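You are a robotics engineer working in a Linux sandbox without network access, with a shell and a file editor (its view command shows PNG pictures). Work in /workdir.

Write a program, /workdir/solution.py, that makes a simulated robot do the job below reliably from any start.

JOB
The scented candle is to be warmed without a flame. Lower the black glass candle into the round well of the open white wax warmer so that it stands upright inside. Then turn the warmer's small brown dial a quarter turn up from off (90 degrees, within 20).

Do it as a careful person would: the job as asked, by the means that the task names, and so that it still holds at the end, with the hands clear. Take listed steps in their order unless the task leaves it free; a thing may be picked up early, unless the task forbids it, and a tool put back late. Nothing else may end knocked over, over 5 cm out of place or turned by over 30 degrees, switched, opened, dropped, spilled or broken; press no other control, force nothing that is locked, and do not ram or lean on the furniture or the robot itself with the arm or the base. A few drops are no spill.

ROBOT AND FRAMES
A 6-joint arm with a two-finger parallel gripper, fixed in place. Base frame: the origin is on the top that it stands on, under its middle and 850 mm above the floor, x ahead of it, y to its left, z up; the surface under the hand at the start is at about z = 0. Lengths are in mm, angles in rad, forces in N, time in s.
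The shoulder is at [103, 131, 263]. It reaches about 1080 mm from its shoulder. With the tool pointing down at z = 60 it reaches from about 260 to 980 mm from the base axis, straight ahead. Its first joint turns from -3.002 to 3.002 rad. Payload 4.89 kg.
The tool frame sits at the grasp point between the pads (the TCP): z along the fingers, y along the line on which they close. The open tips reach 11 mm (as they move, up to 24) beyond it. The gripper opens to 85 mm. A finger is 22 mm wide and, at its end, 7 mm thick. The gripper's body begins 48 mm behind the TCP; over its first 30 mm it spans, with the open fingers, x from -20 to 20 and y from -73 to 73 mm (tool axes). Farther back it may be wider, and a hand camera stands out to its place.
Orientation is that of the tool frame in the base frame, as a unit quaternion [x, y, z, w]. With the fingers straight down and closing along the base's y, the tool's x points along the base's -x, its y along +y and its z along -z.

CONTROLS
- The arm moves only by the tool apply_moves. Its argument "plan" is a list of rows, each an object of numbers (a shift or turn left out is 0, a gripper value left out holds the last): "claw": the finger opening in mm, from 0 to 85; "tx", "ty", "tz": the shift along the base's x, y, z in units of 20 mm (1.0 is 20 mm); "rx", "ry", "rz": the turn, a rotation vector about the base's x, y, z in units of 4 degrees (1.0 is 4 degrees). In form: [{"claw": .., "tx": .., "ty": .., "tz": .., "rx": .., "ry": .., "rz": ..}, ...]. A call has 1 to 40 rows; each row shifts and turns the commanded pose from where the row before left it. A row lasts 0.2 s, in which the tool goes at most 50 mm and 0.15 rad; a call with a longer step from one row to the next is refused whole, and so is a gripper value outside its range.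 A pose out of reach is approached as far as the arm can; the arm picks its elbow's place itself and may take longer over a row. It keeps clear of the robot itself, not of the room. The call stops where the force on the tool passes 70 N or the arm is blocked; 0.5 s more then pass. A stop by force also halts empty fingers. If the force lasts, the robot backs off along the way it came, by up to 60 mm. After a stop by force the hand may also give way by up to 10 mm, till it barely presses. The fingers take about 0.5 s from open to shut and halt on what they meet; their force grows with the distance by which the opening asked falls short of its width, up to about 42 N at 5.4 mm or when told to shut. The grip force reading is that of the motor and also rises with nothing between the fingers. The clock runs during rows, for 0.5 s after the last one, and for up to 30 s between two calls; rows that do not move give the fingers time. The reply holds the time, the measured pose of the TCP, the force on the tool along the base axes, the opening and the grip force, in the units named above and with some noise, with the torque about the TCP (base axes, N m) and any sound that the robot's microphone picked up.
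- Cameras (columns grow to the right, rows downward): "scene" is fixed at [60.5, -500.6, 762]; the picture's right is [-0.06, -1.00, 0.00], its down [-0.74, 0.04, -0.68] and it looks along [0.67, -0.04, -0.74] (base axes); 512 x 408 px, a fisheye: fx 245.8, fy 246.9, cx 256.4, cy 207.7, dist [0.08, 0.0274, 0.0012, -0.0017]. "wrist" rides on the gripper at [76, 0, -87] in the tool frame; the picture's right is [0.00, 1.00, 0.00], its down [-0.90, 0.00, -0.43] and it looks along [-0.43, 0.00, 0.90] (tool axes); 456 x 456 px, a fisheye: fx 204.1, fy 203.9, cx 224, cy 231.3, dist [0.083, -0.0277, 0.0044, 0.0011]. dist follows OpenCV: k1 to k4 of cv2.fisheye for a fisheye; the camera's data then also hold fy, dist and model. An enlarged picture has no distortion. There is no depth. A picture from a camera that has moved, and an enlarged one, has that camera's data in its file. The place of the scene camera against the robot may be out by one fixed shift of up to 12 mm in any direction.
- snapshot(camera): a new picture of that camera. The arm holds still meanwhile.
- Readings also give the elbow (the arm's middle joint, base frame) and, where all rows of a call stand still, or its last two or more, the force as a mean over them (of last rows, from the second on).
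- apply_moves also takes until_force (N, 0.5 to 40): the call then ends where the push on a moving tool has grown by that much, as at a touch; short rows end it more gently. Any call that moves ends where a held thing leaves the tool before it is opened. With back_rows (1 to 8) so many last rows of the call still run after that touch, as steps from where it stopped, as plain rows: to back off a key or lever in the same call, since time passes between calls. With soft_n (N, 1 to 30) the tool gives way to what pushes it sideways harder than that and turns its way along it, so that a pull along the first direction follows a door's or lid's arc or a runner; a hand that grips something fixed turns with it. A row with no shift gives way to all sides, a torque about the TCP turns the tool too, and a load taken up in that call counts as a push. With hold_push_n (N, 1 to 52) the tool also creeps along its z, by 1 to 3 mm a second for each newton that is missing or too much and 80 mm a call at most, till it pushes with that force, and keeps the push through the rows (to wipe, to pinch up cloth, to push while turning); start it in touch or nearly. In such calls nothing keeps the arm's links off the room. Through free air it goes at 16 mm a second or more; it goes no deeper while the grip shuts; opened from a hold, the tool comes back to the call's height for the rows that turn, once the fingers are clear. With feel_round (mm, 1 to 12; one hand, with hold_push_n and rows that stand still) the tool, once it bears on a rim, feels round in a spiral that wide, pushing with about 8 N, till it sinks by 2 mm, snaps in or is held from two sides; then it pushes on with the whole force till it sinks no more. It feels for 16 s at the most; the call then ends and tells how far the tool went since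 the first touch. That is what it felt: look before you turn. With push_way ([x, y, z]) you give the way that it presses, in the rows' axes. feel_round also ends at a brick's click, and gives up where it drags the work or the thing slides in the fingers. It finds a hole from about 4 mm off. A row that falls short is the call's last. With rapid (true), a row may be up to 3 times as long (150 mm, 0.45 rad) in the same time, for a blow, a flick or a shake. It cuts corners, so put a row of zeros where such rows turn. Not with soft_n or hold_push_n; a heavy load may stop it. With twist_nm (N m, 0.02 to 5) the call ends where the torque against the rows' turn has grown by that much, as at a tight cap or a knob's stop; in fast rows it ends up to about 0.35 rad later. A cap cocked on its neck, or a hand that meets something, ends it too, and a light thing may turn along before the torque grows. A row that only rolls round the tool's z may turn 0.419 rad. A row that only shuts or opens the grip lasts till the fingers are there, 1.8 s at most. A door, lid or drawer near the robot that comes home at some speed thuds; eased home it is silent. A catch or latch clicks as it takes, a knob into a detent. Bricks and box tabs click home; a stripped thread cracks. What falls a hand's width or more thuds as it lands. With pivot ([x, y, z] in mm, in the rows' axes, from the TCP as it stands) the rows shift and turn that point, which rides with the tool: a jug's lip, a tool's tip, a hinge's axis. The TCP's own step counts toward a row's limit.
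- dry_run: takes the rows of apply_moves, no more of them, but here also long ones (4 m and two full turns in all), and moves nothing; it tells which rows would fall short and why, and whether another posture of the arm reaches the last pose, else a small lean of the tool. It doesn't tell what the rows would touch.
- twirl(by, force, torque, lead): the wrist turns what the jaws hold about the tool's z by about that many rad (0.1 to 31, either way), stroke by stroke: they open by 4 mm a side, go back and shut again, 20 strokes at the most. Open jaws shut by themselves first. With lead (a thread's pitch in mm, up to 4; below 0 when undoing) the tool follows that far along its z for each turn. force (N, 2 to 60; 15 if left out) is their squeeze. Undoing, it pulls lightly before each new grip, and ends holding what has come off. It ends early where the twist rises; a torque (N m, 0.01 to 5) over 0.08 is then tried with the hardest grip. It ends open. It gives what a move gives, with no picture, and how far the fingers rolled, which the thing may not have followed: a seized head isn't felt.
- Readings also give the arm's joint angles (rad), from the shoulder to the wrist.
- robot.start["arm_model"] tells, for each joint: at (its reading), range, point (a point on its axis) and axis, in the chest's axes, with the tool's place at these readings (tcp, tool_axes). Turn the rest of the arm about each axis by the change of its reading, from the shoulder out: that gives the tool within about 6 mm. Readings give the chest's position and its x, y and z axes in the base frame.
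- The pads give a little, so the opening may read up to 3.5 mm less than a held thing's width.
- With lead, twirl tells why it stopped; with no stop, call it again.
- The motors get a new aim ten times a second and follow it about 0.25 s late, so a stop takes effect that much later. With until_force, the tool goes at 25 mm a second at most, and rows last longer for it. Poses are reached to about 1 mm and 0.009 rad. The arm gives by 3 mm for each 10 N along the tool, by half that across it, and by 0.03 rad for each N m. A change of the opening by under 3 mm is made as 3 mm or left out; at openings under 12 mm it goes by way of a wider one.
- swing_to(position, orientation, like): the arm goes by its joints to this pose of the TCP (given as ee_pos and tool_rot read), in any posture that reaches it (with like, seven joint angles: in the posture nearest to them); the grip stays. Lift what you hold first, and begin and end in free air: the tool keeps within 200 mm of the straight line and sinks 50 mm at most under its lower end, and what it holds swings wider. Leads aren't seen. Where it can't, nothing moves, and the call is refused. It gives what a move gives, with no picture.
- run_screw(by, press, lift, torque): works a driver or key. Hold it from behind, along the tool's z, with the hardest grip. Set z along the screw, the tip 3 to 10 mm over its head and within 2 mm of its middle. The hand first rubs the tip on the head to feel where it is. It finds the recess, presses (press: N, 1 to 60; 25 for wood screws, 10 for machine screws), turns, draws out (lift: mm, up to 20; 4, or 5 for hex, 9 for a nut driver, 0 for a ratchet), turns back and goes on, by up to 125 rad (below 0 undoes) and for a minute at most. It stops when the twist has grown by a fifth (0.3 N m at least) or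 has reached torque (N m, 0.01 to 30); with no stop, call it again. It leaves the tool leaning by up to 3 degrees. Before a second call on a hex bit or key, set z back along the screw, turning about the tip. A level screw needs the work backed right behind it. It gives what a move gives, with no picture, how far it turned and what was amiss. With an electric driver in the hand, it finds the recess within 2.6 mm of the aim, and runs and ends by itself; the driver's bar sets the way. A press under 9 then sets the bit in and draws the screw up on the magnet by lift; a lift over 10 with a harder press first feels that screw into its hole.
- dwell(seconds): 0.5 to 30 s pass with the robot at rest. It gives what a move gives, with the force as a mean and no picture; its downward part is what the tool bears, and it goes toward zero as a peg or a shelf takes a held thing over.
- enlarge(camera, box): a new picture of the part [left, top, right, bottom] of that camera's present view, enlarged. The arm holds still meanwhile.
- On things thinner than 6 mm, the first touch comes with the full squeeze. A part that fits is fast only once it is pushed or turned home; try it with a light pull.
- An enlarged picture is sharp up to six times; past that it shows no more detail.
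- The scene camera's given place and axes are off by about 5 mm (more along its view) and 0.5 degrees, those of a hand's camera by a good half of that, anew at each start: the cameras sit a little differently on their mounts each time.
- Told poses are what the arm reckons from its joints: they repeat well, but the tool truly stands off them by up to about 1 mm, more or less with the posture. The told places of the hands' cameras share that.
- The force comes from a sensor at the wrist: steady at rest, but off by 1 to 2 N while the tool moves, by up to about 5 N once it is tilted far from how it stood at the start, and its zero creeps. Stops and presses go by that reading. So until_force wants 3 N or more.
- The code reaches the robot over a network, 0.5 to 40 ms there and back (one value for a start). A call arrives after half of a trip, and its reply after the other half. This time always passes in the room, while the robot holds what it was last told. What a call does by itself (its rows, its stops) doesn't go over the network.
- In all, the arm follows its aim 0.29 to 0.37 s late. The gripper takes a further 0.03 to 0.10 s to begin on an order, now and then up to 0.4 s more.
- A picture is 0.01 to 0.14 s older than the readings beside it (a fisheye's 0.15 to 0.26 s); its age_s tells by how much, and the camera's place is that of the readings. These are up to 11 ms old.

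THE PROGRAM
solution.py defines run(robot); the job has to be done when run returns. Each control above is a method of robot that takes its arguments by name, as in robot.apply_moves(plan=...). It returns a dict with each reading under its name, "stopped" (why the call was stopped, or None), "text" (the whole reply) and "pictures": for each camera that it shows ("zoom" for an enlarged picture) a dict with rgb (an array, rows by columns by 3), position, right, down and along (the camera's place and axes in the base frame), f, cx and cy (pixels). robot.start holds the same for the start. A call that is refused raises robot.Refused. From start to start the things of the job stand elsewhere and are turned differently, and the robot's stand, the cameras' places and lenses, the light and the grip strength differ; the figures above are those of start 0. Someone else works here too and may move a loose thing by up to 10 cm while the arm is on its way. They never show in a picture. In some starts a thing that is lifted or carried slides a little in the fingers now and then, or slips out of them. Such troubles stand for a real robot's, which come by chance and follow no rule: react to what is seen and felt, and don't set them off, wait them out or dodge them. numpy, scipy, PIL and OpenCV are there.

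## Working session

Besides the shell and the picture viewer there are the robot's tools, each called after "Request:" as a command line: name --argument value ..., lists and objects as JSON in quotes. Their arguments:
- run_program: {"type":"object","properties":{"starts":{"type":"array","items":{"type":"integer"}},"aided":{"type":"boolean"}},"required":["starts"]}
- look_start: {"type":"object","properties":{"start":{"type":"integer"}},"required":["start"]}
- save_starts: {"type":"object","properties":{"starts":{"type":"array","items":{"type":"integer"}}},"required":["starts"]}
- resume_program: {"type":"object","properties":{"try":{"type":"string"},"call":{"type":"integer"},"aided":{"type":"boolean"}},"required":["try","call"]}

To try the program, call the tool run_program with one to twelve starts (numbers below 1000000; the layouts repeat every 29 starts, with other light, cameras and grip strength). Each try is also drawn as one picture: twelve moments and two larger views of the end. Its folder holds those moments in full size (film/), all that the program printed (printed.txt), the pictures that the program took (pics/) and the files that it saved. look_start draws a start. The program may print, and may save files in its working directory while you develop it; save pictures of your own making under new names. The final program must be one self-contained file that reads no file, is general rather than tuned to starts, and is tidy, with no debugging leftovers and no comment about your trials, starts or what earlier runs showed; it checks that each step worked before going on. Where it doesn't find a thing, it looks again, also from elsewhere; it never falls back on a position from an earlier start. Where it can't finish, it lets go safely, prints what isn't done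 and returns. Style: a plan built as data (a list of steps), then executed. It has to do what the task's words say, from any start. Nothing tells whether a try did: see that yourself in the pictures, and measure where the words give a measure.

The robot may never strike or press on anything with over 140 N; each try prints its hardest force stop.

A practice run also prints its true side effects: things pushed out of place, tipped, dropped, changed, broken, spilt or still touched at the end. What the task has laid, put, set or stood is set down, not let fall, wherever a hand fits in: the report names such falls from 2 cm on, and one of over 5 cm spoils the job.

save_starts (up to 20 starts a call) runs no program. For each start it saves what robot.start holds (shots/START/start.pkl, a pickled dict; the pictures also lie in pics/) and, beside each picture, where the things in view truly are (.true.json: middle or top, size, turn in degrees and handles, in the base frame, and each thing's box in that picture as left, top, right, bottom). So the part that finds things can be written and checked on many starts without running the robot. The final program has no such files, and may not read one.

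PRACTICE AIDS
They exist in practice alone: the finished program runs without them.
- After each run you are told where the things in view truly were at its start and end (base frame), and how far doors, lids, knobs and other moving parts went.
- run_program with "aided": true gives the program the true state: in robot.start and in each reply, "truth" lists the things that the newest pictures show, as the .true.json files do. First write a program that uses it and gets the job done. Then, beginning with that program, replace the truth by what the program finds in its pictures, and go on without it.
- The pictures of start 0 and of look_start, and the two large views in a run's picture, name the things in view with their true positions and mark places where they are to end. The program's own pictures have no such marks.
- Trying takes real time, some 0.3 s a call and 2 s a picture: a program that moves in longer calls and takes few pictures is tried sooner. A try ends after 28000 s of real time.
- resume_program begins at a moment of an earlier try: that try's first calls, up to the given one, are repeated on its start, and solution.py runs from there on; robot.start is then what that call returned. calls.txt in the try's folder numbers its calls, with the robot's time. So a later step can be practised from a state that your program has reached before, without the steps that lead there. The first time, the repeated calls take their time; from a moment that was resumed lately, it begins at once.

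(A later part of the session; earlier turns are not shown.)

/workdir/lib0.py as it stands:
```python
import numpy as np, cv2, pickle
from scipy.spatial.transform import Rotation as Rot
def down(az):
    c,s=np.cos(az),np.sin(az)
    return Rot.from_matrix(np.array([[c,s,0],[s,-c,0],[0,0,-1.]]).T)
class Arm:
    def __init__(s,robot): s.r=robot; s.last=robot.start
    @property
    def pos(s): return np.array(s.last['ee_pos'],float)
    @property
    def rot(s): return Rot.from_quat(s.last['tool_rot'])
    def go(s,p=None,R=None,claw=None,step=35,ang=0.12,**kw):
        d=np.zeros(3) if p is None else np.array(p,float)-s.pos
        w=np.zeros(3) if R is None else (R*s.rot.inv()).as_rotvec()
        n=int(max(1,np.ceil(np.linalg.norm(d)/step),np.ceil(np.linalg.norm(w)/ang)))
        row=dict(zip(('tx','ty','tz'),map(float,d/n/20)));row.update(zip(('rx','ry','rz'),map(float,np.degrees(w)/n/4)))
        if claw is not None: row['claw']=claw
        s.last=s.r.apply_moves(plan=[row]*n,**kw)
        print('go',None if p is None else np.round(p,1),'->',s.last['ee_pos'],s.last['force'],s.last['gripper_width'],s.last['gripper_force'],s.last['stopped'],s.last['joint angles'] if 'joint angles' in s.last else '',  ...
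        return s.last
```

View /workdir/pics/z.png

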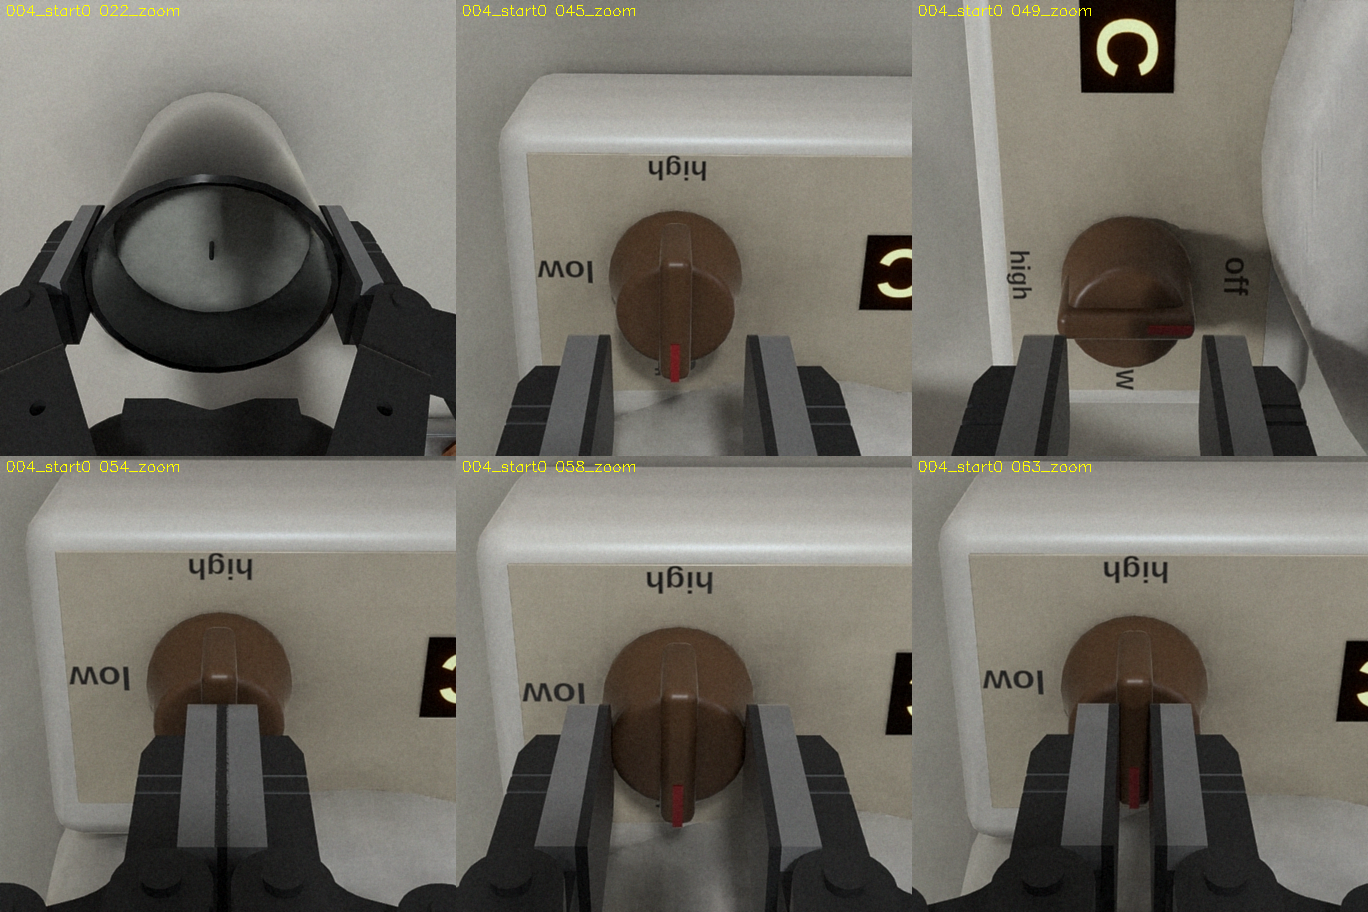

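View /workdir/pics/m.png

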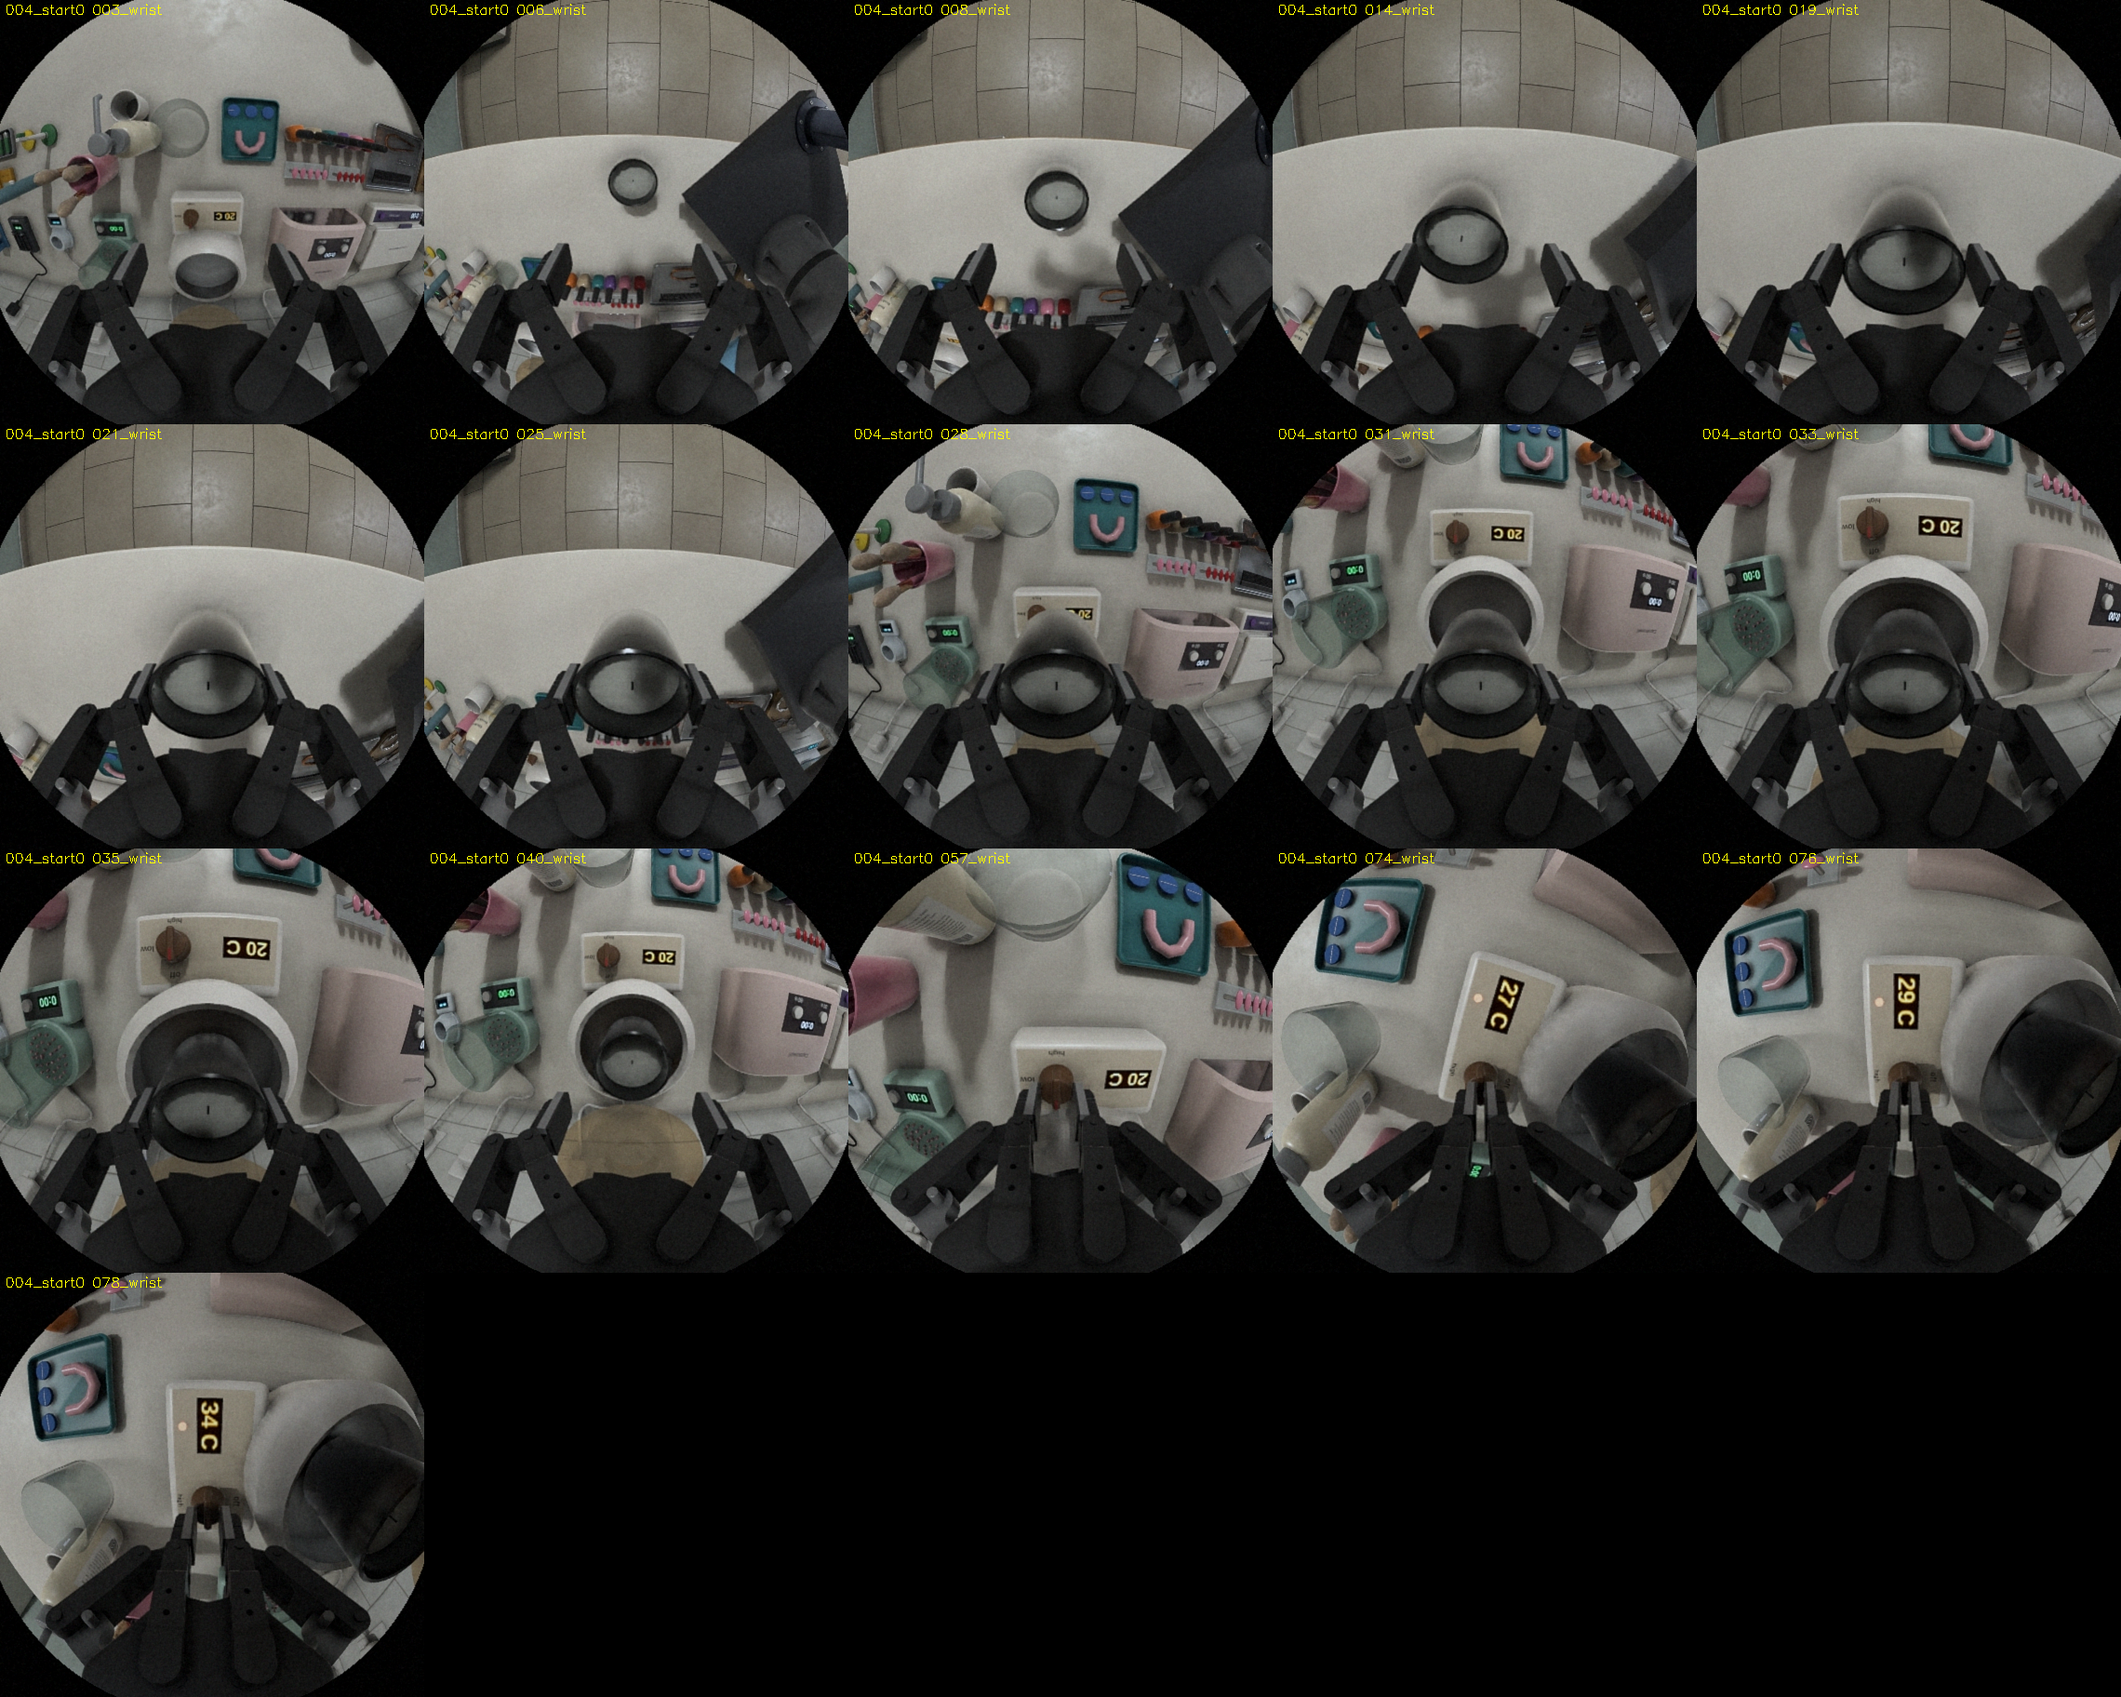

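```bash
cd /workdir; sed -i "s/,s.last\['joint angles'\] if 'joint angles' in s.last else '', list(s.last.get('pictures',{})))/)/" lib0.py; cat lib0.py > solution.py; cat >> solution.py <<'E'
def run(robot):
    a=Arm(robot)
    T={}
    log=[]
    def upd(r):
        for t in r.get('truth',[]): T[t['name']]=t
    upd(robot.start)
    def snap(tag,zoom=None):
        r=robot.snapshot(camera='wrist'); upd(r)
        log.append(dict(tag=tag,pic=r['pictures']['wrist'],T=dict(T),arm={k:a.last[k] for k in('ee_pos','tool_rot','gripper_width')}))
        if 'scented candle' in T and 'wax pot' in T: print('  ',tag,'t',a.last['time'],'C',T['scented candle']['centre'],T['scented candle']['tilt'],'P',T['wax pot']['top'],'dial',T['wax warmer dial']['now'])
        if zoom is not None:
            c=r['pictures']['wrist']; d=np.array(zoom)-c['position'];x,y,z=d@c['right'],d@c['down'],d@c['along'];rr=np.hypot(x,y);t=np.arctan2(rr,z)
            u,v=c['cx']+c['f']*t*x/rr,c['cy']+c['f']*t*y/rr; h=c['f']*32/np.linalg.norm(d); h=max(h,38)
            r=robot.enlarge(camera='wrist',box=[int(u-h),int(v-h),int(u+h),int(v+h)])
            log.append(dict(tag=tag+'_zoom',pic=r['pictures']['zoom'],T=dict(T),arm=log[-1]['arm']))
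    try: job(a,T,snap,robot)
    finally: pickle.dump(log,open('log.pkl','wb'))
def job(a,T,snap,robot):
    U=lambda t:np.array([np.cos(t),np.sin(t),0])
    A0=np.radians(225)
    a.go([*a.pos[:2],260])
    a.go([436,-272,260],down(A0)); snap('L2')
    a.go([650,-255,260],down(A0)); snap('L1')
    PP=lambda:np.array(T['wax pot']['top'])
    P=PP(); yaw=np.radians(T['wax pot']['yaw']); DD=lambda:np.array(T['wax warmer dial']['centre'])
    C=lambda:np.array(T['scented candle']['centre'])
    az=(yaw-np.pi/2)%(2*np.pi); f=U(az)
    rel=np.clip((A0-az+np.pi)%(2*np.pi)-np.pi,-np.pi/2,np.pi/2)
    W=P+50*f+170*U(az+rel)
    a.go([*W[:2],260],down(az)); snap('W')
    a.go([*(P+50*f)[:2],215]); snap('near')
    a.go([*W[:2],260])
    a.go([*C()[:2],260],down(A0)); snap('c260')
    a.go([*C()[:2],200]); snap('c200')
    for i in range(5):
        c=C(); a.go([*c[:2],100]); snap('c100')
        if np.linalg.norm(C()-c)<2: break
        a.go([*a.pos[:2],200]); snap('c200b'); a.go([*C()[:2],200])
    a.go([*C()[:2],62],until_force=5); snap('c62')
    a.go(claw=0); snap('grip')
    for p,R,tag in (([*C()[:2],260],None,'lift'),([*W[:2],260],down(az),'Wc'),([*(P+50*f)[:2],215],None,'nearc')):
        if a.go(p,R)['stopped']:
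            print('STOP',a.last['text']); snap('lost'); robot.dwell(seconds=2); snap('lost2'); a.go(claw=85); snap('lost3'); return
        snap(tag)
    P=PP()
    a.go([*(P)[:2],200],down(az)); snap('over')
    a.go([*(P)[:2],155]); snap('over155')
    a.go([*(P)[:2],110],until_force=5,step=5); snap('set')
    a.go(claw=85); snap('open')
    a.go([*(P)[:2],200]); D=DD(); snap('after',D)
    a.go([*(D)[:2],180]); 
    a.go([*(D)[:2],115],claw=17); snap('dial',D)
    a.go([*(D)[:2],85],until_force=3.5,step=3)
    a.go([*(D)[:2],a.pos[2]+1])
    a.go(claw=0); snap('dgrip',D)
    a.go(None,down(az-np.pi/2),ang=0.08); print(a.last['moment'])
    a.go(claw=16)
    a.go([*(D)[:2],115]); snap('turned',D)
    a.go([*(D)[:2],200]); snap('turned200',D)
E
```

```text
(no output)
```

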